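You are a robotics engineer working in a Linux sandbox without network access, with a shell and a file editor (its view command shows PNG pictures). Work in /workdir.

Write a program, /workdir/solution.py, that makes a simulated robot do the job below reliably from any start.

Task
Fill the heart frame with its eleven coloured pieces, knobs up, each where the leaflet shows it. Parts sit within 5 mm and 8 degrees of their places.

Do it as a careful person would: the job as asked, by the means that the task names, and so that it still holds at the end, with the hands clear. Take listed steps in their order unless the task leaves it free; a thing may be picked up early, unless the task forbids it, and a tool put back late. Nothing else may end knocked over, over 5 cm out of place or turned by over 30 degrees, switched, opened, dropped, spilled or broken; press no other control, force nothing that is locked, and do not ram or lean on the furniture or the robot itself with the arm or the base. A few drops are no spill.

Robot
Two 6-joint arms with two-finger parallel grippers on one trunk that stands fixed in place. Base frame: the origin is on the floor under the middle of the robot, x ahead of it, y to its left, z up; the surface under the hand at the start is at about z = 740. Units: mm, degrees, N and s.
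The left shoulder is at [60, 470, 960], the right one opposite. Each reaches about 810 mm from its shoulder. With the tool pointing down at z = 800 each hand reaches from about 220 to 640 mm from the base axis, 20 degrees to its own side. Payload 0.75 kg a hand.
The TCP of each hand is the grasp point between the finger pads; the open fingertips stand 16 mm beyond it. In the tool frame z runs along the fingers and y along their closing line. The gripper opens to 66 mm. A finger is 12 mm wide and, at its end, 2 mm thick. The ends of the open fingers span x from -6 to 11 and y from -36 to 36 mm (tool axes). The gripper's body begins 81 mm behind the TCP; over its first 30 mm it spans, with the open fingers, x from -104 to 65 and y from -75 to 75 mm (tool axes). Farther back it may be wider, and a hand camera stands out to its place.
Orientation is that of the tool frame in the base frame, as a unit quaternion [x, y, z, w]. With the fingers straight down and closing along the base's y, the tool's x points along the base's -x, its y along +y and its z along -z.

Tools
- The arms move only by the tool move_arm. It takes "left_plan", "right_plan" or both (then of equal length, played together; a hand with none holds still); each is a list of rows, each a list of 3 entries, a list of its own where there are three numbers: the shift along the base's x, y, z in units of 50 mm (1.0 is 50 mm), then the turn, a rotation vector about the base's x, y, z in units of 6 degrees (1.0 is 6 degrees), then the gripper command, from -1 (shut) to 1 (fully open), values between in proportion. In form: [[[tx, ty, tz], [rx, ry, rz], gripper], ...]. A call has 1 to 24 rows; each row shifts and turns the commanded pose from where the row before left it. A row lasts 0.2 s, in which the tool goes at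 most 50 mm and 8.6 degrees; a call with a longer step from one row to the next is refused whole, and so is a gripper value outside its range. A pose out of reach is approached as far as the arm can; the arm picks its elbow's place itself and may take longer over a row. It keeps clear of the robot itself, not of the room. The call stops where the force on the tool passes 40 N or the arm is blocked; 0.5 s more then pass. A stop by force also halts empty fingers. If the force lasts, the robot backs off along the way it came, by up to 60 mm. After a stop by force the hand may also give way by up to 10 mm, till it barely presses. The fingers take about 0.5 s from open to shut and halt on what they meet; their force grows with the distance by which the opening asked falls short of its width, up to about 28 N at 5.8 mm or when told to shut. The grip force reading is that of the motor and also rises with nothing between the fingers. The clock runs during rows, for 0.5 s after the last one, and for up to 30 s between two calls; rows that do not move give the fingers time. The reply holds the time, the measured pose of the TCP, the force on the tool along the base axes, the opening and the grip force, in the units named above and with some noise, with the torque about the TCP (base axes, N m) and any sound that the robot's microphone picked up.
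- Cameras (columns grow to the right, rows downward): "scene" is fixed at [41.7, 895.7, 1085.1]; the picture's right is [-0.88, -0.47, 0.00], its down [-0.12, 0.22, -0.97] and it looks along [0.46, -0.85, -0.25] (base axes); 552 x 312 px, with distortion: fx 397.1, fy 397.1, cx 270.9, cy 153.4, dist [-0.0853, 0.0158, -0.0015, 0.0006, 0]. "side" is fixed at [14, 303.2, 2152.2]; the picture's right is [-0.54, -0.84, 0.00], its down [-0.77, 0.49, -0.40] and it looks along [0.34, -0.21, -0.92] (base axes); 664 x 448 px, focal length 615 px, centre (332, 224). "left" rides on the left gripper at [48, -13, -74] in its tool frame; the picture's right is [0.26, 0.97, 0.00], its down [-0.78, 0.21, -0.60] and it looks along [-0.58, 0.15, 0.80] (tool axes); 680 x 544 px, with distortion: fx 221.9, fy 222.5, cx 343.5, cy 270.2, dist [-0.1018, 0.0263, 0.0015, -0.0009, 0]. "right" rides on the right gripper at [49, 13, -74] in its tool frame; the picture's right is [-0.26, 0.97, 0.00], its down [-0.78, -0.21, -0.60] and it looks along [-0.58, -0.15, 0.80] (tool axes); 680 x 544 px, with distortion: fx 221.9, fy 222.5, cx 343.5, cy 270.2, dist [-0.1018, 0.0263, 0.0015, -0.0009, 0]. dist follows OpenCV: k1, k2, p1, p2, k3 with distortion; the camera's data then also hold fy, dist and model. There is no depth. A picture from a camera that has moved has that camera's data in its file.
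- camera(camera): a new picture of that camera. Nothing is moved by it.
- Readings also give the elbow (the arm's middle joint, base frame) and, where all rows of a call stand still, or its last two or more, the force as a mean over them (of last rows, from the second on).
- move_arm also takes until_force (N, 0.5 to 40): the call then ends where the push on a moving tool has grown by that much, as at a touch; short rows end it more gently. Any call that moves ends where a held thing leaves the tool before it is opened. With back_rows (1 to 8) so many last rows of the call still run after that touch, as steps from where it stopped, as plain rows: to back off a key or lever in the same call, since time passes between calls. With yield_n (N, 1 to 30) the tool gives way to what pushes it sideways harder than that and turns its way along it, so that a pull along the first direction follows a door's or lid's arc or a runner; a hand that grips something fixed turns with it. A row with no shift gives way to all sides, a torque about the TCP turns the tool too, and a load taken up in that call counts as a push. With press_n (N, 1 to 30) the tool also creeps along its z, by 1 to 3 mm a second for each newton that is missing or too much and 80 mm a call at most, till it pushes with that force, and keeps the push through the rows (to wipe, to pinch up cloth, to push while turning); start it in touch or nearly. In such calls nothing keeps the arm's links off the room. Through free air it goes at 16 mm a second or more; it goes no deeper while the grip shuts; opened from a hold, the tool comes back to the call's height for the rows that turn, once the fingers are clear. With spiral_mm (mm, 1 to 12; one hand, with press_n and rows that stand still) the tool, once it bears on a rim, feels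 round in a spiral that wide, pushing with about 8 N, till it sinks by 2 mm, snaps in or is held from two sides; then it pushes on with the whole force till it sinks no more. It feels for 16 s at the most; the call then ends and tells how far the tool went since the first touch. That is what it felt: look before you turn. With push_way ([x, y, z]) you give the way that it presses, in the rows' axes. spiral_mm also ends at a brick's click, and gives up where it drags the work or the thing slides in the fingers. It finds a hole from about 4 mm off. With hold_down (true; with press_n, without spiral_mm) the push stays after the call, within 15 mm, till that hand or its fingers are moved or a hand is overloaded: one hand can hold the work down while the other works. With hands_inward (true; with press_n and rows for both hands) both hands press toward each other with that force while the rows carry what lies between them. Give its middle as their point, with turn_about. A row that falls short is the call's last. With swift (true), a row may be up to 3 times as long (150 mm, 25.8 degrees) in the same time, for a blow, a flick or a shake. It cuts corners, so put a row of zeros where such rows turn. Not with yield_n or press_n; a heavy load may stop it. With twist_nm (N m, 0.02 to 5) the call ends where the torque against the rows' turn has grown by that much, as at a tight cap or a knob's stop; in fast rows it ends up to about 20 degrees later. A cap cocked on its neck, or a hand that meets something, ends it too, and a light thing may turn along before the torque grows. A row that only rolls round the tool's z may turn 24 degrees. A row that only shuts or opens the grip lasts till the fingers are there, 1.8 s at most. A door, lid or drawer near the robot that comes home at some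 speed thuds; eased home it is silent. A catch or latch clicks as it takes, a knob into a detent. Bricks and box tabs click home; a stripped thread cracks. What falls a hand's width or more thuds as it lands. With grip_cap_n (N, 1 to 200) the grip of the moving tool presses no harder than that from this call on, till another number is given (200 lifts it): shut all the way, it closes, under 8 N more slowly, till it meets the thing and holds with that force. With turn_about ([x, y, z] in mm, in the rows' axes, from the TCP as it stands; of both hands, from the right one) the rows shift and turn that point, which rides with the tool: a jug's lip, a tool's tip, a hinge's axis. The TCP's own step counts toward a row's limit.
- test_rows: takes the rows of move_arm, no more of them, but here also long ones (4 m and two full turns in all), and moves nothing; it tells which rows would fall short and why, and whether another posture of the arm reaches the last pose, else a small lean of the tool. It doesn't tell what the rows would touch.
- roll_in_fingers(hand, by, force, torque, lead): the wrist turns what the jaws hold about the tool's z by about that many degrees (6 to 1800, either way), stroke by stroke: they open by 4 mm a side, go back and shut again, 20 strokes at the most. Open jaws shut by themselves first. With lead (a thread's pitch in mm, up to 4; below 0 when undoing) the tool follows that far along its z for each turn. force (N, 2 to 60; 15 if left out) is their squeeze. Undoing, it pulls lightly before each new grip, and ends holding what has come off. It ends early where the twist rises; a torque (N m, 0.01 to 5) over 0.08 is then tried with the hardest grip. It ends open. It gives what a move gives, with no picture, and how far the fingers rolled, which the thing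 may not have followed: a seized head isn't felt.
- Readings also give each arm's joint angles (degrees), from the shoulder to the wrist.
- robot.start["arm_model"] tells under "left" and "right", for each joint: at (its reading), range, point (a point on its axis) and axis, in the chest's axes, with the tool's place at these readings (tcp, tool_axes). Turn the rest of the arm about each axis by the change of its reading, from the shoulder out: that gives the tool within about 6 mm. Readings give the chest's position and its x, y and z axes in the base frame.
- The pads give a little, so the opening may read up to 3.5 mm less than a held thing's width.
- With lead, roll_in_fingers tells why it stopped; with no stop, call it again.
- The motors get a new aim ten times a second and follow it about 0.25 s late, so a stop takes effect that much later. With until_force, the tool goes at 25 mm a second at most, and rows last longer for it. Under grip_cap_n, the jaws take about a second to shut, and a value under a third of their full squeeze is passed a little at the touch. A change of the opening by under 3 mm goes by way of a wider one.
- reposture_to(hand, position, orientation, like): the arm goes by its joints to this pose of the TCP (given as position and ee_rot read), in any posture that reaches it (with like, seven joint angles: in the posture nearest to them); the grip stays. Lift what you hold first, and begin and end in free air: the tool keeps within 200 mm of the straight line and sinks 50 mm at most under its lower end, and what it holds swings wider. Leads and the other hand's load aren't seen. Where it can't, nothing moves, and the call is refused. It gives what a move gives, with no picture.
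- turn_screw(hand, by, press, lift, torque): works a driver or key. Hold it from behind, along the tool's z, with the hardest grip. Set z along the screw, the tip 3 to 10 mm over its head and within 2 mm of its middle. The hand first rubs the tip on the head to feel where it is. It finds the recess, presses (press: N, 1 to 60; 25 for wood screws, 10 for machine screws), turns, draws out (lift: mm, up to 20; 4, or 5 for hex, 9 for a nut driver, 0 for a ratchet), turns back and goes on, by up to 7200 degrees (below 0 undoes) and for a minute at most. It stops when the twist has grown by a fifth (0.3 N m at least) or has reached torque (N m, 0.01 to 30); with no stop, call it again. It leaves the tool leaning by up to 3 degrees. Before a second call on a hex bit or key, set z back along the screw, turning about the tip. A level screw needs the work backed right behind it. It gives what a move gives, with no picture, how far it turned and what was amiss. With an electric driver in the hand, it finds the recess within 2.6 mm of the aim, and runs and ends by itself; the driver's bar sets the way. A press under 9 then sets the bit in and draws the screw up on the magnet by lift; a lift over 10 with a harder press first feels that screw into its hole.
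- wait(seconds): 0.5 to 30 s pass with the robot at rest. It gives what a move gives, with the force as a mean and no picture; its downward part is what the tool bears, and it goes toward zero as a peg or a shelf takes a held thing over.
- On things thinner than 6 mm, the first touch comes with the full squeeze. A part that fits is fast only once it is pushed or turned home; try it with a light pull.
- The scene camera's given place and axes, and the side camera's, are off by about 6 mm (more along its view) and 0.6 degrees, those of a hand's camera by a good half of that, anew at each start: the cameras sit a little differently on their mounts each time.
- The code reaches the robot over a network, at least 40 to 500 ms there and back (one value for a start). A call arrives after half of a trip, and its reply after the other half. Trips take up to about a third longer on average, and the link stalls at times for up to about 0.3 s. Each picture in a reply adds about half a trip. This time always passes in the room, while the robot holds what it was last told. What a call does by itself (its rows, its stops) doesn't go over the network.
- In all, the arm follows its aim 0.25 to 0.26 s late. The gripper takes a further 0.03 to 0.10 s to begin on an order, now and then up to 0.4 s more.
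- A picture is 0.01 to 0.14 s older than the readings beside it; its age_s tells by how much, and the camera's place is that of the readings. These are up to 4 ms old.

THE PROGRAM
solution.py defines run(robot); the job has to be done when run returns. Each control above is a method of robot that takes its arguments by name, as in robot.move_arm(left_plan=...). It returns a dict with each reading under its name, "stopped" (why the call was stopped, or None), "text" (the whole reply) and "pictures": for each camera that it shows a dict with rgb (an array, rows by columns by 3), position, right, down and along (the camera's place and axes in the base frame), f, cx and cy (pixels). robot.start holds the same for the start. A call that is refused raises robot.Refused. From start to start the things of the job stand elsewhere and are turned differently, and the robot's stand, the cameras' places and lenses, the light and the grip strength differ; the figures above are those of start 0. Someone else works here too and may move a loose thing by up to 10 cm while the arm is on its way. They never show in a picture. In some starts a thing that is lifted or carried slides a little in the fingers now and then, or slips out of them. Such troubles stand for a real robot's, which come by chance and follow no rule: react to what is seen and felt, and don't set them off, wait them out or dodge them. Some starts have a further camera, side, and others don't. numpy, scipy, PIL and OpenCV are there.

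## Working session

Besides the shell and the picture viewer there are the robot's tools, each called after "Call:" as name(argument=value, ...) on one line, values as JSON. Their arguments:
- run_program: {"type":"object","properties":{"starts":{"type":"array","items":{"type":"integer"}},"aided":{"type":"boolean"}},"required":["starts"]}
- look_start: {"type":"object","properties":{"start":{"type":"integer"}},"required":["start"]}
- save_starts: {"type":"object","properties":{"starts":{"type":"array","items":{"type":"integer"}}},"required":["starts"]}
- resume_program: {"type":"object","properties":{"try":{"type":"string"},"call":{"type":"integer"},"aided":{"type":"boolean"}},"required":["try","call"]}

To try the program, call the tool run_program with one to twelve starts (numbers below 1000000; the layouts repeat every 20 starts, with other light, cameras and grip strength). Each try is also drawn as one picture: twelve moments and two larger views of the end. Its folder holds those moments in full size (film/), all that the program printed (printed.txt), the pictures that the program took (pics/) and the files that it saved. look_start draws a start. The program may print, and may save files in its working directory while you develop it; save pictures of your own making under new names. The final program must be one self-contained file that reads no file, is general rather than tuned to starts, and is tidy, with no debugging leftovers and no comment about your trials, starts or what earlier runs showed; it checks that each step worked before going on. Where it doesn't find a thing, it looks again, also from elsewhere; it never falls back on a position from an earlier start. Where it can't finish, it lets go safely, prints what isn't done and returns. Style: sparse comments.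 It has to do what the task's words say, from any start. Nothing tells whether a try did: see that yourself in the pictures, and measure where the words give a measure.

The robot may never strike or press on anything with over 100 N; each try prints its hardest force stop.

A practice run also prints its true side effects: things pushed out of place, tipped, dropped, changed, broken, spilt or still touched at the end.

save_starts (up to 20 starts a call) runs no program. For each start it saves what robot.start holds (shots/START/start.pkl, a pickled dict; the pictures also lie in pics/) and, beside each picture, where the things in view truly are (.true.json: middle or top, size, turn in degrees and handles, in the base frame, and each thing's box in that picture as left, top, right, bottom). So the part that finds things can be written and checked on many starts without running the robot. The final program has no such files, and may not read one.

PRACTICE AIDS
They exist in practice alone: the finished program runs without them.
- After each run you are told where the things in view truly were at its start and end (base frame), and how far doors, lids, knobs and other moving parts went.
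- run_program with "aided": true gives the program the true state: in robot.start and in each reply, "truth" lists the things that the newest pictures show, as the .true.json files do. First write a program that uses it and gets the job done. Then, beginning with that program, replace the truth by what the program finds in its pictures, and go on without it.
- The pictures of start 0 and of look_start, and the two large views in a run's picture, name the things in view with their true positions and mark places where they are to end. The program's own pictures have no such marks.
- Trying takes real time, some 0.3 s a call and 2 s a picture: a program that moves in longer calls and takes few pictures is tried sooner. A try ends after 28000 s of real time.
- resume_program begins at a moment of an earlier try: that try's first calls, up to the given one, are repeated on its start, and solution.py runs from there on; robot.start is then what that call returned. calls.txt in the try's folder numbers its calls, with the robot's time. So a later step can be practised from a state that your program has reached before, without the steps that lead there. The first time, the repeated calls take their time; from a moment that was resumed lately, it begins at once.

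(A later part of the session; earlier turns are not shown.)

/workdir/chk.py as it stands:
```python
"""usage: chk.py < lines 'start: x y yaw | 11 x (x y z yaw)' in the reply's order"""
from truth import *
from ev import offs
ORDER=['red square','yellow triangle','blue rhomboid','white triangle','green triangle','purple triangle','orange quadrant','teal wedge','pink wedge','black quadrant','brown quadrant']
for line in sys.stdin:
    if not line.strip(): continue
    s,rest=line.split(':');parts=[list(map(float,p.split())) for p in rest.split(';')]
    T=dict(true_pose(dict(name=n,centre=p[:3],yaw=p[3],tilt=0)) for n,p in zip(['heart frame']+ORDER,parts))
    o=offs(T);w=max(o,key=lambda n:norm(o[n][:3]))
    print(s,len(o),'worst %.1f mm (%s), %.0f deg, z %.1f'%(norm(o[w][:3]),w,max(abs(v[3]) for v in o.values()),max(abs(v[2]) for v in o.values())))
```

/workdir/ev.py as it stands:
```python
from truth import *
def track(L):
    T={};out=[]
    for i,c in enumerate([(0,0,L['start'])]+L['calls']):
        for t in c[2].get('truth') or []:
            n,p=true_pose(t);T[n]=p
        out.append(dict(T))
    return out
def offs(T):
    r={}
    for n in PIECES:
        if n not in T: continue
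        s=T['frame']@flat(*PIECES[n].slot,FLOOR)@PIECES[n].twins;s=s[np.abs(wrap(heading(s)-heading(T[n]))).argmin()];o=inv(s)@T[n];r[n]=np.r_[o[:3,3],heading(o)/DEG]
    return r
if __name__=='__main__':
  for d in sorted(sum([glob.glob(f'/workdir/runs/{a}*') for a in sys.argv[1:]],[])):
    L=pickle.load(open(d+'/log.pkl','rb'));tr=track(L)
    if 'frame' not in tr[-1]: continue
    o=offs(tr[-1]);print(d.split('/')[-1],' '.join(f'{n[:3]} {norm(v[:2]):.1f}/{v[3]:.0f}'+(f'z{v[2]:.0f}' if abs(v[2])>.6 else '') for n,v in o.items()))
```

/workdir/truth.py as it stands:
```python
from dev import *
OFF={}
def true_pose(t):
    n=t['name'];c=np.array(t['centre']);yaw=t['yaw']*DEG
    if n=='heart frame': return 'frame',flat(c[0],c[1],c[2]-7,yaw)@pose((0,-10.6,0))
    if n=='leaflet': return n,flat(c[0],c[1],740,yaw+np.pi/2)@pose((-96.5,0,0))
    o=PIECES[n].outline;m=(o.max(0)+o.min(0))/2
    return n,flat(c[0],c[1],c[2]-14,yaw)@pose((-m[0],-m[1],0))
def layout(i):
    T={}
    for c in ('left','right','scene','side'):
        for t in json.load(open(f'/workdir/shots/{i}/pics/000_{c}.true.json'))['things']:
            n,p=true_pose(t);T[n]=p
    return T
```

```bash
cd /workdir && sed -n 30,400p src/c_world.py
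```

```text
    def error_basis(self, hand, reading):
        """The ways in which a tool may lie off its reading: joint zeros, sag, and offsets in tool and base axes."""
        arm = self.kinematics[hand]
        joints = arm.joints(reading)
        jacobian = arm.jacobian(joints)
        sag = jacobian[:, 1:3] * (norm(arm.wrist(reading)[:2]) / 500, np.sin(joints[1] + joints[2]))
        turns = jacobian[:, 1:5] * np.repeat([0, 1], 3)[:, None]
        return np.c_[jacobian, sag, np.eye(6), np.kron(np.eye(2), reading[:3, :3].T), turns]

    def persistence(self, hand, reading):
        step = twist(inv(self.posture.get(hand, reading)) @ reading)
        return np.exp(-(2 + norm(step[:3]) + 150 * norm(step[3:])) / 600)

    def tool(self, hand, reading):
        return moved(reading, self.error_basis(hand, reading) @ self.values["error", hand]
                     + self.persistence(hand, reading) * self.values["drift", hand])

    def reading_for(self, hand, tool):
        reading = tool
        for _ in range(3):
            reading = tool @ inv(self.tool(hand, reading)) @ reading
        return reading

    def camera(self, view):
        return self.tool(view.hand, view.reading) @ self.poses["mount", view.hand]

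    def advance(self, hand, reading):
        keep, drift = self.persistence(hand, reading), self.index["drift", hand]
        self.values["drift", hand] *= keep
        self.covariance[drift] *= keep
        self.covariance[:, drift] *= keep
        self.covariance[drift, drift] += (1 - keep ** 2) * self.DRIFT
        self.posture[hand] = reading

    def rows(self, key, block=np.eye(6)):
        rows = np.zeros((len(block), len(self.covariance)))
        rows[:, self.index[key]] = block
        return rows

    def tool_rows(self, hand):
        return self.rows(("error", hand), self.error_basis(hand, self.posture[hand])) + self.rows(("drift", hand))

    def correct(self, rows, prior, step, posterior):
        gain = self.covariance @ rows.T @ inv(prior)
        change = gain @ step
        self.covariance -= gain @ (prior - posterior) @ gain.T
        self.covariance = (self.covariance + self.covariance.T) / 2
        for key in self.values:
            self.values[key] += change[self.index[key]]
        for key in self.poses:
            self.poses[key] = moved(self.poses[key], change[self.index[key]])

    def constrain(self, name, misfit, sigma):
        """Takes in that a function of a thing's pose is zero."""
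        value = misfit(self.poses[name])
        slope = np.array([misfit(moved(self.poses[name], step)) - value for step in 1e-4 * np.eye(6)]).T / 1e-4
        rows = self.rows(name, slope)
        prior = rows @ self.covariance @ rows.T + np.diag(np.square(sigma))
        self.correct(rows, prior, -value, np.zeros_like(prior))

    def rest(self, name, height):
        self.constrain(name, lambda at: np.r_[at[2, 3] - height, at[2, :2]], (0.1, 0.001, 0.001))

    def loosen(self, name, covariance):
        self.covariance[self.index[name], self.index[name]] += covariance

    def forget(self, name):
        if name in self.poses:
            self.last_seen[name] = self.where(name)
            del self.poses[name]
            self.holder.pop(name, None)

    def put(self, name, at, covariance):
        self.forget(name)
        self.covariance[self.index[name]] = self.covariance[:, self.index[name]] = 0
        self.poses[name] = at
        self.loosen(name, covariance)

    def reparent(self, name, rows):
        change = np.eye(len(self.covariance))
        change[self.index[name]] += rows
        self.covariance = change @ self.covariance @ change.T

    def attach(self, name, hand, reading):
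        """From here on the piece's pose is kept in the tool frame, with its knob between the pads."""
        self.advance(hand, reading)
        self.poses[name] = inv(self.tool(hand, reading)) @ self.poses[name]
        self.reparent(name, -adjoint(inv(self.poses[name])) @ self.tool_rows(hand))
        self.holder[name] = hand
        self.loosen_held(name, spread(1.5, 0.6, 0.7, 3))

    def loosen_held(self, name, covariance):
        rocking = np.r_[0, 0, 0, np.cross(self.poses[name][1, :3], (0, 0, 1))] * 3 * DEG
        self.loosen(name, covariance + np.outer(rocking, rocking))
        axis = np.array([(0, 0, PLATE + 4), (0, 0, KNOB_TOP)])
        self.constrain(name, lambda at: place(at, axis)[:, 1], (0.4, 0.4))
        self.constrain(name, lambda at: at[1, 2:3], (0.7 * DEG,))

    def slackness(self, name):
        """How a held piece can slip: along the pads, rocking between them, and round its knob."""
        ways = adjoint(inv(self.poses[name]) @ pose(PAD))[:, [0, 2, 4]] * (3, 3, 7 * DEG)
        return ways @ ways.T + spread(0.3, 0.3, 0.5, 8)

    def detach(self, name, reading):
        hand = self.holder.pop(name)
        self.advance(hand, reading)
        self.reparent(name, adjoint(inv(self.poses[name])) @ self.tool_rows(hand))
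        self.poses[name] = self.tool(hand, reading) @ self.poses[name]

    def where(self, name):
        hand = self.holder.get(name)
        return self.tool(hand, self.posture[hand]) @ self.poses[name] if hand else self.poses[name]

    def sight_test(self, view, name, at):
        """A function that tells which points of a thing the other things hide."""
        eye = self.camera(view)[:3, 3]
        others = {other: self.where(other) for other in self.known(PIECES) if other != name}
        solids = [planes @ inv(there) for other, there in others.items() if norm(there[:3, 3] - at[:3, 3]) < 220
                  for planes in (PIECES[other].plate, PIECES[other].knob)]

        def hidden(shift, points, kind):
            points = place(at @ shift, points)
            result = np.zeros(len(points), bool)
            for planes in solids:
                result |= crossed(planes, eye, points)
            if name in PIECES:
                result |= crossed(PIECES[name].knob @ inv(at @ shift), eye, points) & (kind != KNOB)
                if "frame" in self.poses:
                    for height in TABLE + RIM - np.array([1.0, 4.0]):
                        share = (height - points[:, 2]) / (eye[2] - points[:, 2])
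                        passing = place(inv(self.poses["frame"]), points + share[:, None] * (eye - points))
                        result |= ((share > 0) & (heart_distance(passing, POCKET) > 0)
                                   & (heart_distance(passing, OUTER) < 0))
            return result

        return hidden

    def fit(self, view, name, at=None, covariance=None):
        """Fits a thing where it is believed to be, or at a trial pose."""
        hand, camera = view.hand, self.camera(view)
        rows = self.rows(name) if at is None else 0 * self.rows(name)
        at = self.where(name) if at is None else at
        relative = inv(camera) @ at
        rows -= adjoint(inv(relative)) @ self.rows(("mount", hand))
        if self.holder.get(name) != hand:
            rows -= adjoint(inv(at) @ self.tool(hand, view.reading)) @ self.tool_rows(hand)
        prior = rows @ self.covariance @ rows.T + spread(0.15, 0.2, 0.2, 0.1)
        if covariance is not None:
            prior = prior + covariance
        shape = Silhouette(PIECES[name], inv(relative)[:3, 3]) if name in PIECES and tilt(at) > STEEP else SHAPES[name]
        result = Fit(view, shape, relative, prior, self.sight_test(view, name, at))
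        result.rows, result.pose = rows, at
        return result

    def accept(self, fit):
        self.correct(fit.rows, fit.prior, fit.step, inv(inv(fit.prior) + fit.information))

    def enter(self, view):
        """Gets ready for a picture; empty fingers show how the camera sits on its mount."""
        self.advance(view.hand, view.reading)
        key = "mount", view.hand
        if view.hand not in self.holder.values() and view.free.all():
            rows = -adjoint(self.poses[key]) @ self.rows(key)
            prior = rows @ self.covariance @ rows.T + spread(0.2, 0.3, 0.2, 0.2)
            fit = Fit(view, view.fingers, inv(self.poses[key]), prior, lambda shift, points, kind: kind < 0)
            if fit.quality > 0.5:
                fit.rows = rows
                self.accept(fit)
        if view.free.all():
            view.mask_fingers(self.poses[key])

    def shifted(self, view, name, covariance):
        """Whether a thing fits the picture clearly better some way off."""
        self.enter(view)
        quality = self.fit(view, name).quality
        return quality < 0.8 and self.fit(view, name, covariance=covariance).quality > max(0.6, quality + 0.15)

    def see(self, view, names=SHAPES, focus=None):
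        """Takes in the named things, nearest first, and gives the fit of each; less is asked of the one in focus."""
        self.enter(view)
        eye = self.camera(view)[:3, 3]
        distance = {name: norm(self.where(name)[:3, 3] - eye) - 150 * (name == "frame") for name in self.known(names)}
        fits = {}
        for name in sorted(distance, key=distance.get):
            fits[name] = fit = self.fit(view, name)
            fit.good = fit.quality > (0.42 if name == focus else 0.57) and fit.extent > 45 and fit.surprise < 6
            if fit.good:
                self.accept(fit)
        return fits

    def trials(self, view, name, centre, half):
        """Poses at which a picture may show a thing: flat, propped up where it is crowded, toppled if it was lost."""
        plan = Plan(self, view, TABLE + SHAPES[name].face, centre, half)
        if not plan.valid.any():
            return
        if name == "frame":
            yield from ((score, at, False) for score, at in outline_guesses(plan, [heart(OUTER), heart(POCKET)], 2))
            return
        piece, room, lost = PIECES[name], self.room_for(plan), self.lost(name)
        props = [(8, np.eye(4)), (18, np.eye(4))] + [(15, lean) for lean in self.LEANS if lost]
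        guesses = outline_guesses(plan, [piece.outline], 1, room * self.unexplained(plan)) if lost else []
        plan.even_out()
        guesses += piece_guesses(plan, piece, room)
        if lost and piece.white and "frame" in self.poses:
            # The white rim itself looks like a white piece on its edge.
            room = room * (heart_distance(place(inv(self.poses["frame"]), plan.points), OUTER) > 8)
        guesses += piece_guesses(plan, piece, room, toppled=True) if lost else []
        for score, at in guesses:
            ray, toppled = (plan.eye - at[:3, 3]) / (plan.eye[2] - TABLE), tilt(at) > STEEP
            inside = "frame" in self.poses and heart_distance((inv(self.poses["frame"]) @ at)[:2, 3], POCKET) < 0
            yield score, pose(FLOOR * inside * ray) @ at, toppled
            if self.crowded(name, at):
                for height, lean in props[:2] if toppled else props:
                    yield score, pose(height * ray) @ at @ lean, True

    def unexplained(self, plan):
        """Weights for a plan's edges: those on and around known things count, their own edges little."""
        points = (plan.points + 5 * (plan.eye - plan.points) / (plan.eye[2] - TABLE)).reshape(-1, 3)
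        gaps = [outside(PIECES[name].sides, place(inv(self.where(name)), points)[:, :2]) for name in self.known(PIECES)]
        if "frame" in self.poses:
            gaps += [heart_distance(place(inv(self.poses["frame"]), points), radius) for radius in (POCKET, OUTER)]
        return (np.where(np.abs(gaps).min(0) < 4, 0.3, 1) * (np.min(gaps, 0) < 50)).reshape(plan.valid.shape)

    def plausible(self, view, name, fit):
        """Whether a fit shows enough of the thing, in its own colour, not in the rim and not where another piece is."""
        if fit.share < 0.45 or name not in PIECES:
            return fit.share >= 0.45
        at = moved(fit.pose, fit.step)
        if "frame" in self.poses:
            core = place(inv(self.poses["frame"]) @ at, PIECES[name].marks[:, :3] * (0.8, 0.8, 0))
            if ((heart_distance(core, POCKET) > 0) & (heart_distance(core, OUTER) < 0) & (core[:, 2] < RIM - 5)).any():
                return False
        return has_colour(PIECES[name], fit.face, view.ceiling) and all(
            norm((self.where(other) - at)[:3, 3]) > 12 for other in self.known(PIECES) if other != name)

    def find(self, name, views, centre, half, least=0.57):
        """Searches pictures for a thing around a place; for a lost thing, the other pictures have a say too."""
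        finds = []
        for view in views:
            self.enter(view)
            for score, at, propped in self.trials(view, name, centre, half):
                fit = self.fit(view, name, at, spread(4, 5, 9, 5) if propped else spread(4, 0.2, 0.2, 5))
                quality = fit.quality - 0.12 * propped - 0.3 * max(0, 0.7 - fit.knob) * (name in PIECES)
                if quality > least and self.plausible(view, name, fit):
                    merit = quality * min(1, fit.share / 0.8) * min(1, fit.extent / 100) + 0.3 * score
                    finds.append((merit, view, moved(at, fit.step), None if propped else at[2, 3]))
        best = 0, None
        for merit, view, at, height in sorted(finds, key=lambda find: -find[0])[:10]:
            others = [other for other in views if other is not view and self.lost(name)]
            backing = sum(self.backing(other, name, at, height is None) for other in others)
            if merit + backing > best[0] and (tilt(at) < STEEP or backing > 0.15):
                best = merit + backing, (view, at, height)
        if best[1] is None:
            return False
        view, at, height = best[1]
        self.put(name, at, spread(10, 6, 7, 7))
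        if height is not None:
            self.rest(name, height)
        self.see(view, [name], name)
        for other in views:
            if other is not view:
                self.see(other, [name])
        return True

    def backing(self, view, name, at, propped):
        """How much a picture speaks for or against a thing's being at a pose."""
        self.enter(view)
        fit = self.fit(view, name, at, spread(2, 3, 4, 3) if propped else spread(2, 0.2, 0.2, 3))
        return (fit.quality - 0.55) * min(1, fit.share / 0.8) * min(1, fit.extent / 100)

    def confirm(self, view, name):
        """Follows a piece that fits clearly better elsewhere, and forgets one that doesn't fit at all."""
        self.enter(view)
        quality, leeway = self.fit(view, name).quality, spread(4, 0, 0, 6)
        if quality < 0.72 and self.shifted(view, name, leeway):
            self.loosen(name, leeway)
            quality = self.fit(view, name).quality
        if quality < 0.72:
            self.find(name, [view], self.poses[name][:2, 3], (160, 160), max(0.57, quality + 0.15))
        if not self.see(view, focus=name)[name].good:
            self.forget(name)

    def find_leaflet(self, views, centre, half):
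        plans = []
        for view in views:
            self.enter(view)
            plans.append(Plan(self, view, TABLE, centre, half))
        for score, x, y, yaw in leaflet_guesses(plans)[:1]:
            self.put("leaflet", flat(x, y, TABLE, yaw), spread(8, 1, 0.5, 1.5))
            if score > 0.25 and sum(self.see(view, ["leaflet"])["leaflet"].good for view in views) >= 2:
                return True
        self.forget("leaflet")
        return False

    def room_for(self, plan):
        """Where in a plan a piece may be looked for: not among the leaflet's drawings."""
        room = np.ones(plan.valid.shape)
        if "leaflet" in self.poses:
            planes = (Leaflet.solid - (0, 0, 0, 5)) @ inv(self.poses["leaflet"])
            room *= ~crossed(planes, plan.eye, plan.points.reshape(-1, 3)).reshape(room.shape)
        return room

    def crowded(self, name, at):
        """Whether a piece at this pose would lie on the frame or on another piece."""
        points = place(at, PIECES[name].marks[:, :3])
        if "frame" in self.poses and heart_distance(place(inv(self.poses["frame"]), points), OUTER).min() < 4:
            return True
        return any(outside(PIECES[other].sides, place(inv(self.where(other)), points)[:, :2]).min() < 4
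                   for other in self.known(PIECES) if other != name and other not in self.holder)
```

Call:
run_program(starts=[350,351,352,353,354,355,356,357,358,359])

```text
start 350: the program ran to its end; ended at 652 s after 422 calls; force stops 0; side effects: none; picture: runs/024_start350/film.png
truly, at the start (base frame, mm): heart frame middle [514.0, -98.0, 747.0], turned -97.0 degrees; red square middle [662.0, -480.0, 754.0], turned 115.0 degrees; yellow triangle middle [379.0, 126.0, 754.0], turned -141.0 degrees; blue rhomboid middle [384.0, 362.0, 754.0], turned 172.0 degrees; white triangle middle [547.0, -549.0, 754.0], turned 136.0 degrees; green triangle middle [630.0, 115.0, 754.0], turned 28.0 degrees; purple triangle middle [475.0, -300.0, 754.0], turned 108.0 degrees; orange quadrant middle [648.0, 302.0, 754.0], turned 154.0 degrees; teal wedge middle [504.0, 268.0, 754.0], turned -110.0 degrees; pink wedge middle [568.0, -311.0, 754.0], turned 1.0 degrees; black quadrant middle [480.0, 140.0, 754.0], turned -82.0 degrees; brown quadrant middle [370.0, -312.0, 754.0], turned -45.0 degrees
truly, at the end (base frame, mm): heart frame middle [514.0, -98.0, 747.0], turned -97.0 degrees; red square middle [462.0, -92.0, 760.0], turned 83.0 degrees; yellow triangle middle [478.0, -134.0, 760.0], turned -97.0 degrees; blue rhomboid middle [521.0, -119.0, 760.0], turned 83.0 degrees; white triangle middle [565.0, -105.0, 760.0], turned -98.0 degrees; green triangle middle [488.0, -55.0, 760.0], turned -97.0 degrees; purple triangle middle [528.0, -58.0, 760.0], turned -97.0 degrees; orange quadrant middle [534.0, -171.0, 760.0], turned -97.0 degrees; teal wedge middle [566.0, -167.0, 760.0], turned -97.0 degrees; pink wedge middle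 [572.0, -126.0, 760.0], turned -97.0 degrees; black quadrant middle [578.0, -64.0, 760.0], turned -98.0 degrees; brown quadrant middle [553.0, -32.0, 760.0], turned -97.0 degrees
All eleven pieces are in place.

start 351: the program ran to its end; ended at 619 s after 421 calls; force stops 0; side effects: none; picture: runs/024_start351/film.png
truly, at the start (base frame, mm): heart frame middle [455.0, -92.0, 747.0], turned 7.0 degrees; red square middle [523.0, -525.0, 754.0], turned -165.0 degrees; yellow triangle middle [332.0, 104.0, 754.0], turned -170.0 degrees; blue rhomboid middle [546.0, 350.0, 754.0], turned 143.0 degrees; white triangle middle [314.0, -457.0, 754.0], turned 99.0 degrees; green triangle middle [517.0, 143.0, 754.0], turned -104.0 degrees; purple triangle middle [413.0, -283.0, 754.0], turned 80.0 degrees; orange quadrant middle [666.0, 203.0, 754.0], turned 168.0 degrees; teal wedge middle [438.0, 246.0, 754.0], turned 167.0 degrees; pink wedge middle [525.0, -372.0, 754.0], turned -118.0 degrees; black quadrant middle [353.0, 194.0, 754.0], turned 95.0 degrees; brown quadrant middle [305.0, -303.0, 754.0], turned 157.0 degrees; leaflet middle [730.0, -81.0, 873.0], turned -86.0 degrees
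truly, at the end (base frame, mm): heart frame middle [455.0, -92.0, 747.0], turned 7.0 degrees; red square middle [462.0, -144.0, 760.0], turned -173.0 degrees; yellow triangle middle [500.0, -118.0, 760.0], turned 7.0 degrees; blue rhomboid middle [473.0, -81.0, 760.0], turned -173.0 degrees; white triangle middle [449.0, -43.0, 760.0], turned 7.0 degrees; green triangle middle [419.0, -129.0, 760.0], turned 7.0 degrees; purple triangle middle [413.0, -89.0, 760.0], turned 7.0 degrees; orange quadrant middle [521.0, -53.0, 760.0], turned 7.0 degrees; teal wedge middle [510.0, -25.0, 760.0], turned 7.0 degrees; pink wedge middle [470.0, -29.0, 760.0], turned 7.0 degrees; black quadrant middle [409.0, -39.0, 760.0], turned 7.0 degrees; brown quadrant middle [382.0, -70.0, 760.0], turned 8.0 degrees
yellow triangle: it isn't where it was
yellow triangle: it isn't where it was
All eleven pieces are in place.

start 352: the program ran to its end; ended at 684 s after 436 calls; force stops 0; side effects: none; picture: runs/024_start352/film.png
truly, at the start (base frame, mm): heart frame middle [411.0, -106.0, 747.0], turned -91.0 degrees; red square middle [569.0, -347.0, 754.0], turned -95.0 degrees; yellow triangle middle [337.0, 125.0, 754.0], turned -108.0 degrees; blue rhomboid middle [462.0, 258.0, 754.0], turned -64.0 degrees; white triangle middle [552.0, -448.0, 754.0], turned -32.0 degrees; green triangle middle [527.0, 103.0, 754.0], turned -113.0 degrees; purple triangle middle [305.0, -493.0, 754.0], turned 48.0 degrees; orange quadrant middle [588.0, 320.0, 754.0], turned -95.0 degrees; teal wedge middle [328.0, 220.0, 754.0], turned 21.0 degrees; pink wedge middle [470.0, -305.0, 754.0], turned 51.0 degrees; black quadrant middle [430.0, 100.0, 754.0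], turned -116.0 degrees; brown quadrant middle [342.0, -339.0, 754.0], turned 0.0 degrees; leaflet middle [691.0, -49.0, 873.0], turned -87.0 degrees
truly, at the end (base frame, mm): heart frame middle [411.0, -106.0, 747.0], turned -91.0 degrees; red square middle [359.0, -105.0, 760.0], turned -91.0 degrees; yellow triangle middle [378.0, -146.0, 760.0], turned -91.0 degrees; blue rhomboid middle [419.0, -127.0, 760.0], turned -91.0 degrees; white triangle middle [460.0, -109.0, 760.0], turned -92.0 degrees; green triangle middle [380.0, -66.0, 760.0], turned -91.0 degrees; purple triangle middle [421.0, -65.0, 760.0], turned -92.0 degrees; orange quadrant middle [439.0, -177.0, 760.0], turned -92.0 degrees; teal wedge middle [469.0, -170.0, 760.0], turned -92.0 degrees; pink wedge middle [471.0, -128.0, 760.0], turned -92.0 degrees; black quadrant middle [471.0, -67.0, 760.0], turned -91.0 degrees; brown quadrant middle [444.0, -36.0, 760.0], turned -92.0 degrees
orange quadrant: it isn't where it was
All eleven pieces are in place.

start 353: the program ran to its end; ended at 823 s after 485 calls; force stops 0; side effects: none; picture: runs/024_start353/film.png
truly, at the start (base frame, mm): heart frame middle [439.0, -84.0, 747.0], turned -80.0 degrees; red square middle [658.0, -363.0, 754.0], turned 87.0 degrees; yellow triangle middle [340.0, 136.0, 754.0], turned -2.0 degrees; blue rhomboid middle [551.0, 330.0, 754.0], turned -90.0 degrees; white triangle middle [425.0, -432.0, 754.0], turned -174.0 degrees; green triangle middle [575.0, 152.0, 754.0], turned -129.0 degrees; purple triangle middle [448.0, -316.0, 754.0], turned 85.0 degrees; orange quadrant middle [407.0, 313.0, 754.0], turned 158.0 degrees; teal wedge middle [302.0, 233.0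, 754.0], turned 65.0 degrees; pink wedge middle [543.0, -294.0, 754.0], turned -45.0 degrees; black quadrant middle [459.0, 145.0, 754.0], turned 61.0 degrees; brown quadrant middle [335.0, -300.0, 754.0], turned 8.0 degrees
truly, at the end (base frame, mm): heart frame middle [439.0, -84.0, 747.0], turned -80.0 degrees; red square middle [388.0, -92.0, 760.0], turned 100.0 degrees; yellow triangle middle [414.0, -129.0, 760.0], turned -81.0 degrees; blue rhomboid middle [451.0, -101.0, 760.0], turned -80.0 degrees; white triangle middle [488.0, -76.0, 760.0], turned -81.0 degrees; green triangle middle [401.0, -49.0, 760.0], turned -80.0 degrees; purple triangle middle [440.0, -42.0, 760.0], turned -81.0 degrees; orange quadrant middle [479.0, -146.0, 760.0], turned -80.0 degrees; teal wedge middle [509.0, -134.0, 760.0], turned -81.0 degrees; pink wedge middle [502.0, -94.0, 760.0], turned -81.0 degrees; black quadrant middle [490.0, -35.0, 760.0], turned -81.0 degrees; brown quadrant middle [458.0, -9.0, 760.0], turned -81.0 degrees
All eleven pieces are in place.

start 354: the program ran to its end; ended at 751 s after 443 calls; force stops 0; side effects: none; picture: runs/024_start354/film.png
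truly, at the start (base frame, mm): heart frame middle [328.0, -86.0, 747.0], turned -88.0 degrees; red square middle [520.0, -507.0, 754.0], turned 40.0 degrees; yellow triangle middle [286.0, 124.0, 754.0], turned 12.0 degrees; blue rhomboid middle [399.0, 244.0, 754.0], turned -108.0 degrees; white triangle middle [265.0, -504.0, 754.0], turned -14.0 degrees; green triangle middle [507.0, 112.0, 754.0], turned -101.0 degrees; purple triangle middle [469.0, -376.0, 754.0], turned 76.0 degrees; orange quadrant middle [629.0, 233.0, 754.0], turned -162.0 degrees; teal wedge middle [333.0, 361.0, 754.0], turned 56.0 degrees; pink wedge middle [417.0, -266.0, 754.0], turned -131.0 degrees; black quadrant middle [292.0, 228.0, 754.0], turned -50.0 degrees; brown quadrant middle [279.0, -356.0, 754.0], turned -87.0 degrees; leaflet middle [660.0, -174.0, 873.0], turned -88.0 degrees
truly, at the end (base frame, mm): heart frame middle [328.0, -86.0, 747.0], turned -88.0 degrees; red square middle [276.0, -88.0, 760.0], turned 92.0 degrees; yellow triangle middle [298.0, -127.0, 760.0], turned -88.0 degrees; blue rhomboid middle [337.0, -107.0, 760.0], turned -87.0 degrees; white triangle middle [378.0, -86.0, 760.0], turned -89.0 degrees; green triangle middle [295.0, -47.0, 760.0], turned -88.0 degrees; purple triangle middle [335.0, -44.0, 760.0], turned -88.0 degrees; orange quadrant middle [361.0, -155.0, 760.0], turned -87.0 degrees; teal wedge middle [390.0, -146.0, 760.0], turned -87.0 degrees; pink wedge middle [389.0, -103.0, 760.0], turned -87.0 degrees; black quadrant middle [386.0, -42.0, 760.0], turned -88.0 degrees; brown quadrant middle [355.0, -15.0, 760.0], turned -88.0 degrees
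green triangle: it isn't where it was
All eleven pieces are in place.

start 355: the program ran to its end; ended at 725 s after 386 calls; force stops 0; side effects: none; picture: runs/024_start355/film.png
truly, at the start (base frame, mm): heart frame middle [408.0, -85.0, 747.0], turned 170.0 degrees; red square middle [488.0, -300.0, 754.0], turned 102.0 degrees; yellow triangle middle [339.0, 307.0, 754.0], turned 162.0 degrees; blue rhomboid middle [540.0, 353.0, 754.0], turned -26.0 degrees; white triangle middle [330.0, -445.0, 754.0], turned 22.0 degrees; green triangle middle [647.0, 212.0, 754.0], turned 66.0 degrees; purple triangle middle [465.0, -422.0, 754.0], turned 126.0 degrees; orange quadrant middle [452.0, 245.0, 754.0], turned 130.0 degrees; teal wedge middle [371.0, 96.0, 754.0], turned 99.0 degrees; pink wedge middle [303.0, -341.0, 754.0], turned -140.0 degrees; black quadrant middle [469.0, 141.0, 754.0], turned -10.0 degrees; brown quadrant middle [510.0, -537.0, 754.0], turned -68.0 degrees
truly, at the end (base frame, mm): heart frame middle [408.0, -85.0, 747.0], turned 170.0 degrees; red square middle [418.0, -33.0, 760.0], turned 80.0 degrees; yellow triangle middle [374.0, -46.0, 760.0], turned 170.0 degrees; blue rhomboid middle [387.0, -89.0, 760.0], turned -10.0 degrees; white triangle middle [400.0, -132.0, 760.0], turned 170.0 degrees; green triangle middle [454.0, -60.0, 760.0], turned 169.0 degrees; purple triangle middle [447.0, -100.0, 760.0], turned 169.0 degrees; orange quadrant middle [335.0, -102.0, 760.0], turned 170.0 degrees; teal wedge middle [336.0, -132.0, 760.0], turned 169.0 degrees; pink wedge middle [380.0, -138.0, 760.0], turned 172.0 degrees; black quadrant middle [439.0, -150.0, 760.0], turned 170.0 degrees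; brown quadrant middle [472.0, -126.0, 760.0], turned 170.0 degrees
All eleven pieces are in place.

start 356: the program ran to its end; ended at 666 s after 460 calls; force stops 0; side effects: none; picture: runs/024_start356/film.png
truly, at the start (base frame, mm): heart frame middle [439.0, -74.0, 747.0], turned -89.0 degrees; red square middle [504.0, -413.0, 754.0], turned 45.0 degrees; yellow triangle middle [362.0, 109.0, 754.0], turned -10.0 degrees; blue rhomboid middle [393.0, 260.0, 754.0], turned 91.0 degrees; white triangle middle [337.0, -537.0, 754.0], turned -108.0 degrees; green triangle middle [490.0, 224.0, 754.0], turned 145.0 degrees; purple triangle middle [316.0, -410.0, 754.0], turned 159.0 degrees; orange quadrant middle [699.0, 241.0, 754.0], turned -119.0 degrees; teal wedge middle [302.0, 192.0, 754.0], turned -83.0 degrees; pink wedge middle [553.0, -305.0, 754.0], turned 21.0 degrees; black quadrant middle [454.0, 121.0, 754.0], turned -98.0 degrees; brown quadrant middle [372.0, -266.0, 754.0], turned -2.0 degrees; leaflet middle [732.0, -137.0, 873.0], turned -91.0 degrees
truly, at the end (base frame, mm): heart frame middle [439.0, -74.0, 747.0], turned -89.0 degrees; red square middle [387.0, -74.0, 760.0], turned 1.0 degrees; yellow triangle middle [407.0, -115.0, 760.0], turned -89.0 degrees; blue rhomboid middle [447.0, -94.0, 760.0], turned 90.0 degrees; white triangle middle [487.0, -72.0, 760.0], turned -90.0 degrees; green triangle middle [407.0, -33.0, 760.0], turned -90.0 degrees; purple triangle middle [448.0, -31.0, 760.0], turned -89.0 degrees; orange quadrant middle [469.0, -144.0, 760.0], turned -92.0 degrees; teal wedge middle [498.0, -134.0, 760.0], turned -90.0 degrees; pink wedge middle [498.0, -92.0, 760.0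], turned -90.0 degrees; black quadrant middle [499.0, -31.0, 760.0], turned -88.0 degrees; brown quadrant middle [469.0, -3.0, 760.0], turned -89.0 degrees
red square: it isn't where it was
red square: it isn't where it was
purple triangle: the right arm was stopped (stopped in row 9 (right hand): the held thing left the tool; the commanded pose is now the measured one)
All eleven pieces are in place.

start 357: the program ran to its end; ended at 551 s after 386 calls; force stops 0; side effects: none; picture: runs/024_start357/film.png
truly, at the start (base frame, mm): heart frame middle [404.0, 6.0, 747.0], turned -90.0 degrees; red square middle [553.0, -398.0, 754.0], turned 47.0 degrees; yellow triangle middle [319.0, 211.0, 754.0], turned -178.0 degrees; blue rhomboid middle [634.0, 347.0, 754.0], turned 69.0 degrees; white triangle middle [340.0, -305.0, 754.0], turned 28.0 degrees; green triangle middle [501.0, 187.0, 754.0], turned 82.0 degrees; purple triangle middle [531.0, -289.0, 754.0], turned 175.0 degrees; orange quadrant middle [474.0, 331.0, 754.0], turned -62.0 degrees; teal wedge middle [311.0, 423.0, 754.0], turned -26.0 degrees; pink wedge middle [355.0, -175.0, 754.0], turned 67.0 degrees; black quadrant middle [419.0, 224.0, 754.0], turned -108.0 degrees; brown quadrant middle [476.0, -201.0, 754.0], turned 3.0 degrees; leaflet middle [717.0, 7.0, 873.0], turned -97.0 degrees
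truly, at the end (base frame, mm): heart frame middle [404.0, 6.0, 747.0], turned -90.0 degrees; red square middle [351.0, 6.0, 760.0], turned 90.0 degrees; yellow triangle middle [372.0, -35.0, 760.0], turned -90.0 degrees; blue rhomboid middle [412.0, -14.0, 760.0], turned 90.0 degrees; white triangle middle [452.0, 6.0, 760.0], turned -90.0 degrees; green triangle middle [372.0, 46.0, 760.0], turned -90.0 degrees; purple triangle middle [413.0, 47.0, 760.0], turned -91.0 degrees; orange quadrant middle [434.0, -65.0, 760.0], turned -90.0 degrees; teal wedge middle [464.0, -55.0, 760.0], turned -89.0 degrees; pink wedge middle [464.0, -14.0, 760.0], turned -90.0 degrees; black quadrant middle [464.0, 46.0, 760.0], turned -90.0 degrees; brown quadrant middle [434.0, 76.0, 760.0], turned -90.0 degrees
All eleven pieces are in place.

start 358: the program ran to its end; ended at 694 s after 385 calls; force stops 0; side effects: none; picture: runs/024_start358/film.png
truly, at the start (base frame, mm): heart frame middle [389.0, -86.0, 747.0], turned -86.0 degrees; red square middle [433.0, -516.0, 754.0], turned 18.0 degrees; yellow triangle middle [303.0, 299.0, 754.0], turned -27.0 degrees; blue rhomboid middle [428.0, 233.0, 754.0], turned -37.0 degrees; white triangle middle [567.0, -361.0, 754.0], turned 15.0 degrees; green triangle middle [506.0, 123.0, 754.0], turned -176.0 degrees; purple triangle middle [469.0, -355.0, 754.0], turned 112.0 degrees; orange quadrant middle [660.0, 198.0, 754.0], turned 123.0 degrees; teal wedge middle [371.0, 125.0, 754.0], turned 15.0 degrees; pink wedge middle [581.0, -136.0, 754.0], turned 14.0 degrees; black quadrant middle [299.0, 106.0, 754.0], turned -90.0 degrees; brown quadrant middle [314.0, -286.0, 754.0], turned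 -18.0 degrees; leaflet middle [756.0, -156.0, 873.0], turned -98.0 degrees
truly, at the end (base frame, mm): heart frame middle [389.0, -86.0, 747.0], turned -86.0 degrees; red square middle [337.0, -90.0, 760.0], turned 4.0 degrees; yellow triangle middle [360.0, -129.0, 760.0], turned -86.0 degrees; blue rhomboid middle [399.0, -106.0, 760.0], turned -86.0 degrees; white triangle middle [440.0, -84.0, 760.0], turned -87.0 degrees; green triangle middle [355.0, -48.0, 760.0], turned -86.0 degrees; purple triangle middle [395.0, -45.0, 760.0], turned -86.0 degrees; orange quadrant middle [423.0, -154.0, 760.0], turned -87.0 degrees; teal wedge middle [452.0, -145.0, 760.0], turned -87.0 degrees; pink wedge middle [450.0, -103.0, 760.0], turned -86.0 degrees; black quadrant middle [446.0, -40.0, 760.0], turned -86.0 degrees; brown quadrant middle [415.0, -14.0, 760.0], turned -86.0 degrees
All eleven pieces are in place.

start 359: the program ran to its end; ended at 709 s after 413 calls; force stops 0; side effects: none; picture: runs/024_start359/film.png
truly, at the start (base frame, mm): heart frame middle [466.0, -30.0, 747.0], turned -92.0 degrees; red square middle [459.0, -431.0, 754.0], turned -95.0 degrees; yellow triangle middle [312.0, 202.0, 754.0], turned 0.0 degrees; blue rhomboid middle [429.0, 352.0, 754.0], turned -90.0 degrees; white triangle middle [331.0, -426.0, 754.0], turned -86.0 degrees; green triangle middle [563.0, 158.0, 754.0], turned -63.0 degrees; purple triangle middle [486.0, -297.0, 754.0], turned 93.0 degrees; orange quadrant middle [561.0, 362.0, 754.0], turned 38.0 degrees; teal wedge middle [303.0, 313.0, 754.0], turned -60.0 degrees; pink wedge middle [566.0, -252.0, 754.0], turned 139.0 degrees; black quadrant middle [426.0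, 167.0, 754.0], turned -119.0 degrees; brown quadrant middle [324.0, -242.0, 754.0], turned -41.0 degrees; leaflet middle [734.0, -84.0, 873.0], turned -85.0 degrees
truly, at the end (base frame, mm): heart frame middle [466.0, -30.0, 747.0], turned -92.0 degrees; red square middle [413.0, -28.0, 760.0], turned -92.0 degrees; yellow triangle middle [432.0, -70.0, 760.0], turned -92.0 degrees; blue rhomboid middle [473.0, -50.0, 760.0], turned -92.0 degrees; white triangle middle [514.0, -32.0, 760.0], turned -92.0 degrees; green triangle middle [435.0, 11.0, 760.0], turned -93.0 degrees; purple triangle middle [476.0, 11.0, 760.0], turned -93.0 degrees; orange quadrant middle [493.0, -100.0, 760.0], turned -92.0 degrees; teal wedge middle [523.0, -93.0, 760.0], turned -94.0 degrees; pink wedge middle [525.0, -52.0, 760.0], turned -93.0 degrees; black quadrant middle [527.0, 8.0, 760.0], turned -94.0 degrees; brown quadrant middle [498.0, 39.0, 760.0], turned -92.0 degrees
All eleven pieces are in place.
```

```bash
cd /workdir && python3 chk.py <<'E'
350: 514 -98 747 -97;462 -92 760 83;478 -134 760 -97;521 -119 760 83;565 -105 760 -98;488 -55 760 -97;528 -58 760 -97;534 -171 760 -97;566 -167 760 -97;572 -126 760 -97;578 -64 760 -98;553 -32 760 -97
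351: 455 -92 747 7;462 -144 760 -173;500 -118 760 7;473 -81 760 -173;449 -43 760 7;419 -129 760 7;413 -89 760 7;521 -53 760 7;510 -25 760 7;470 -29 760 7;409 -39 760 7;382 -70 760 8
352: 411 -106 747 -91;359 -105 760 -91;378 -146 760 -91;419 -127 760 -91;460 -109 760 -92;380 -66 760 -91;421 -65 760 -92;439 -177 760 -92;469 -170 760 -92;471 -128 760 -92;471 -67 760 -91;444 -36 760 -92
353: 439 -84 747 -80;388 -92 760 100;414 -129 760 -81;451 -101 760 -80;488 -76 760 -81;401 -49 760 -80;440 -42 760 -81;479 -146 760 -80;509 -134 760 -81;502 -94 760 -81;490 -35 760 -81;458 -9 760 -81
354: 328 -86 747 -88;276 -88 760 92;298 -127 760 -88;337 -107 760 -87;378 -86 760 -89;295 -47 760 -88;335 -44 760 -88;361 -155 760 -87;390 -146 760 -87;389 -103 760 -87;386 -42 760 -88;355 -15 760 -88
355: 408 -85 747 170;418 -33 760 80;374 -46 760 170;387 -89 760 -10;400 -132 760 170;454 -60 760 169;447 -100 760 169;335 -102 760 170;336 -132 760 169;380 -138 760 172;439 -150 760 170;472 -126 760 170
356: 439 -74 747 -89;387 -74 760 1;407 -115 760 -89;447 -94 760 90;487 -72 760 -90;407 -33 760 -90;448 -31 760 -89;469 -144 760 -92;498 -134 760 -90;498 -92 760 -90;499 -31 760 -88;469 -3 760 -89
357: 404 6 747 -90;351 6 760 90;372 -35 760 -90;412 -14 760 90;452 6 760 -90;372 46 760 -90;413 47 760 -91;434 -65 760 -90;464 -55 760 -89;464 -14 760 -90;464 46 760 -90;434 76 760 -90
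358: 389 -86 747 -86;337 -90 760 4;360 -129 760 -86;399 -106 760 -86;440 -84 760 -87;355 -48 760 -86;395 -45 760 -86;423 -154 760 -87;452 -145 760 -87;450 -103 760 -86;446 -40 760 -86;415 -14 760 -86
359: 466 -30 747 -92;413 -28 760 -92;432 -70 760 -92;473 -50 760 -92;514 -32 760 -92;435 11 760 -93;476 11 760 -93;493 -100 760 -92;523 -93 760 -94;525 -52 760 -93;527 8 760 -94;498 39 760 -92
E
cp solution.py tmp/final_024.py; rm -rf tmp/src_024; cp -r src tmp/src_024; cmp solution.py runs/024_start359/solution.py && echo same
```

```text
350 11 worst 1.7 mm (orange quadrant), 1 deg, z 0.0
351 11 worst 2.2 mm (black quadrant), 1 deg, z 0.0
352 11 worst 2.7 mm (white triangle), 1 deg, z 0.0
353 11 worst 2.8 mm (orange quadrant), 1 deg, z 0.0
354 11 worst 1.8 mm (white triangle), 1 deg, z 0.0
355 11 worst 3.5 mm (pink wedge), 2 deg, z 0.0
356 11 worst 3.1 mm (white triangle), 3 deg, z 0.0
357 11 worst 2.8 mm (white triangle), 1 deg, z 0.0
358 11 worst 2.1 mm (teal wedge), 1 deg, z 0.0
359 11 worst 2.8 mm (white triangle), 2 deg, z 0.0
same
```

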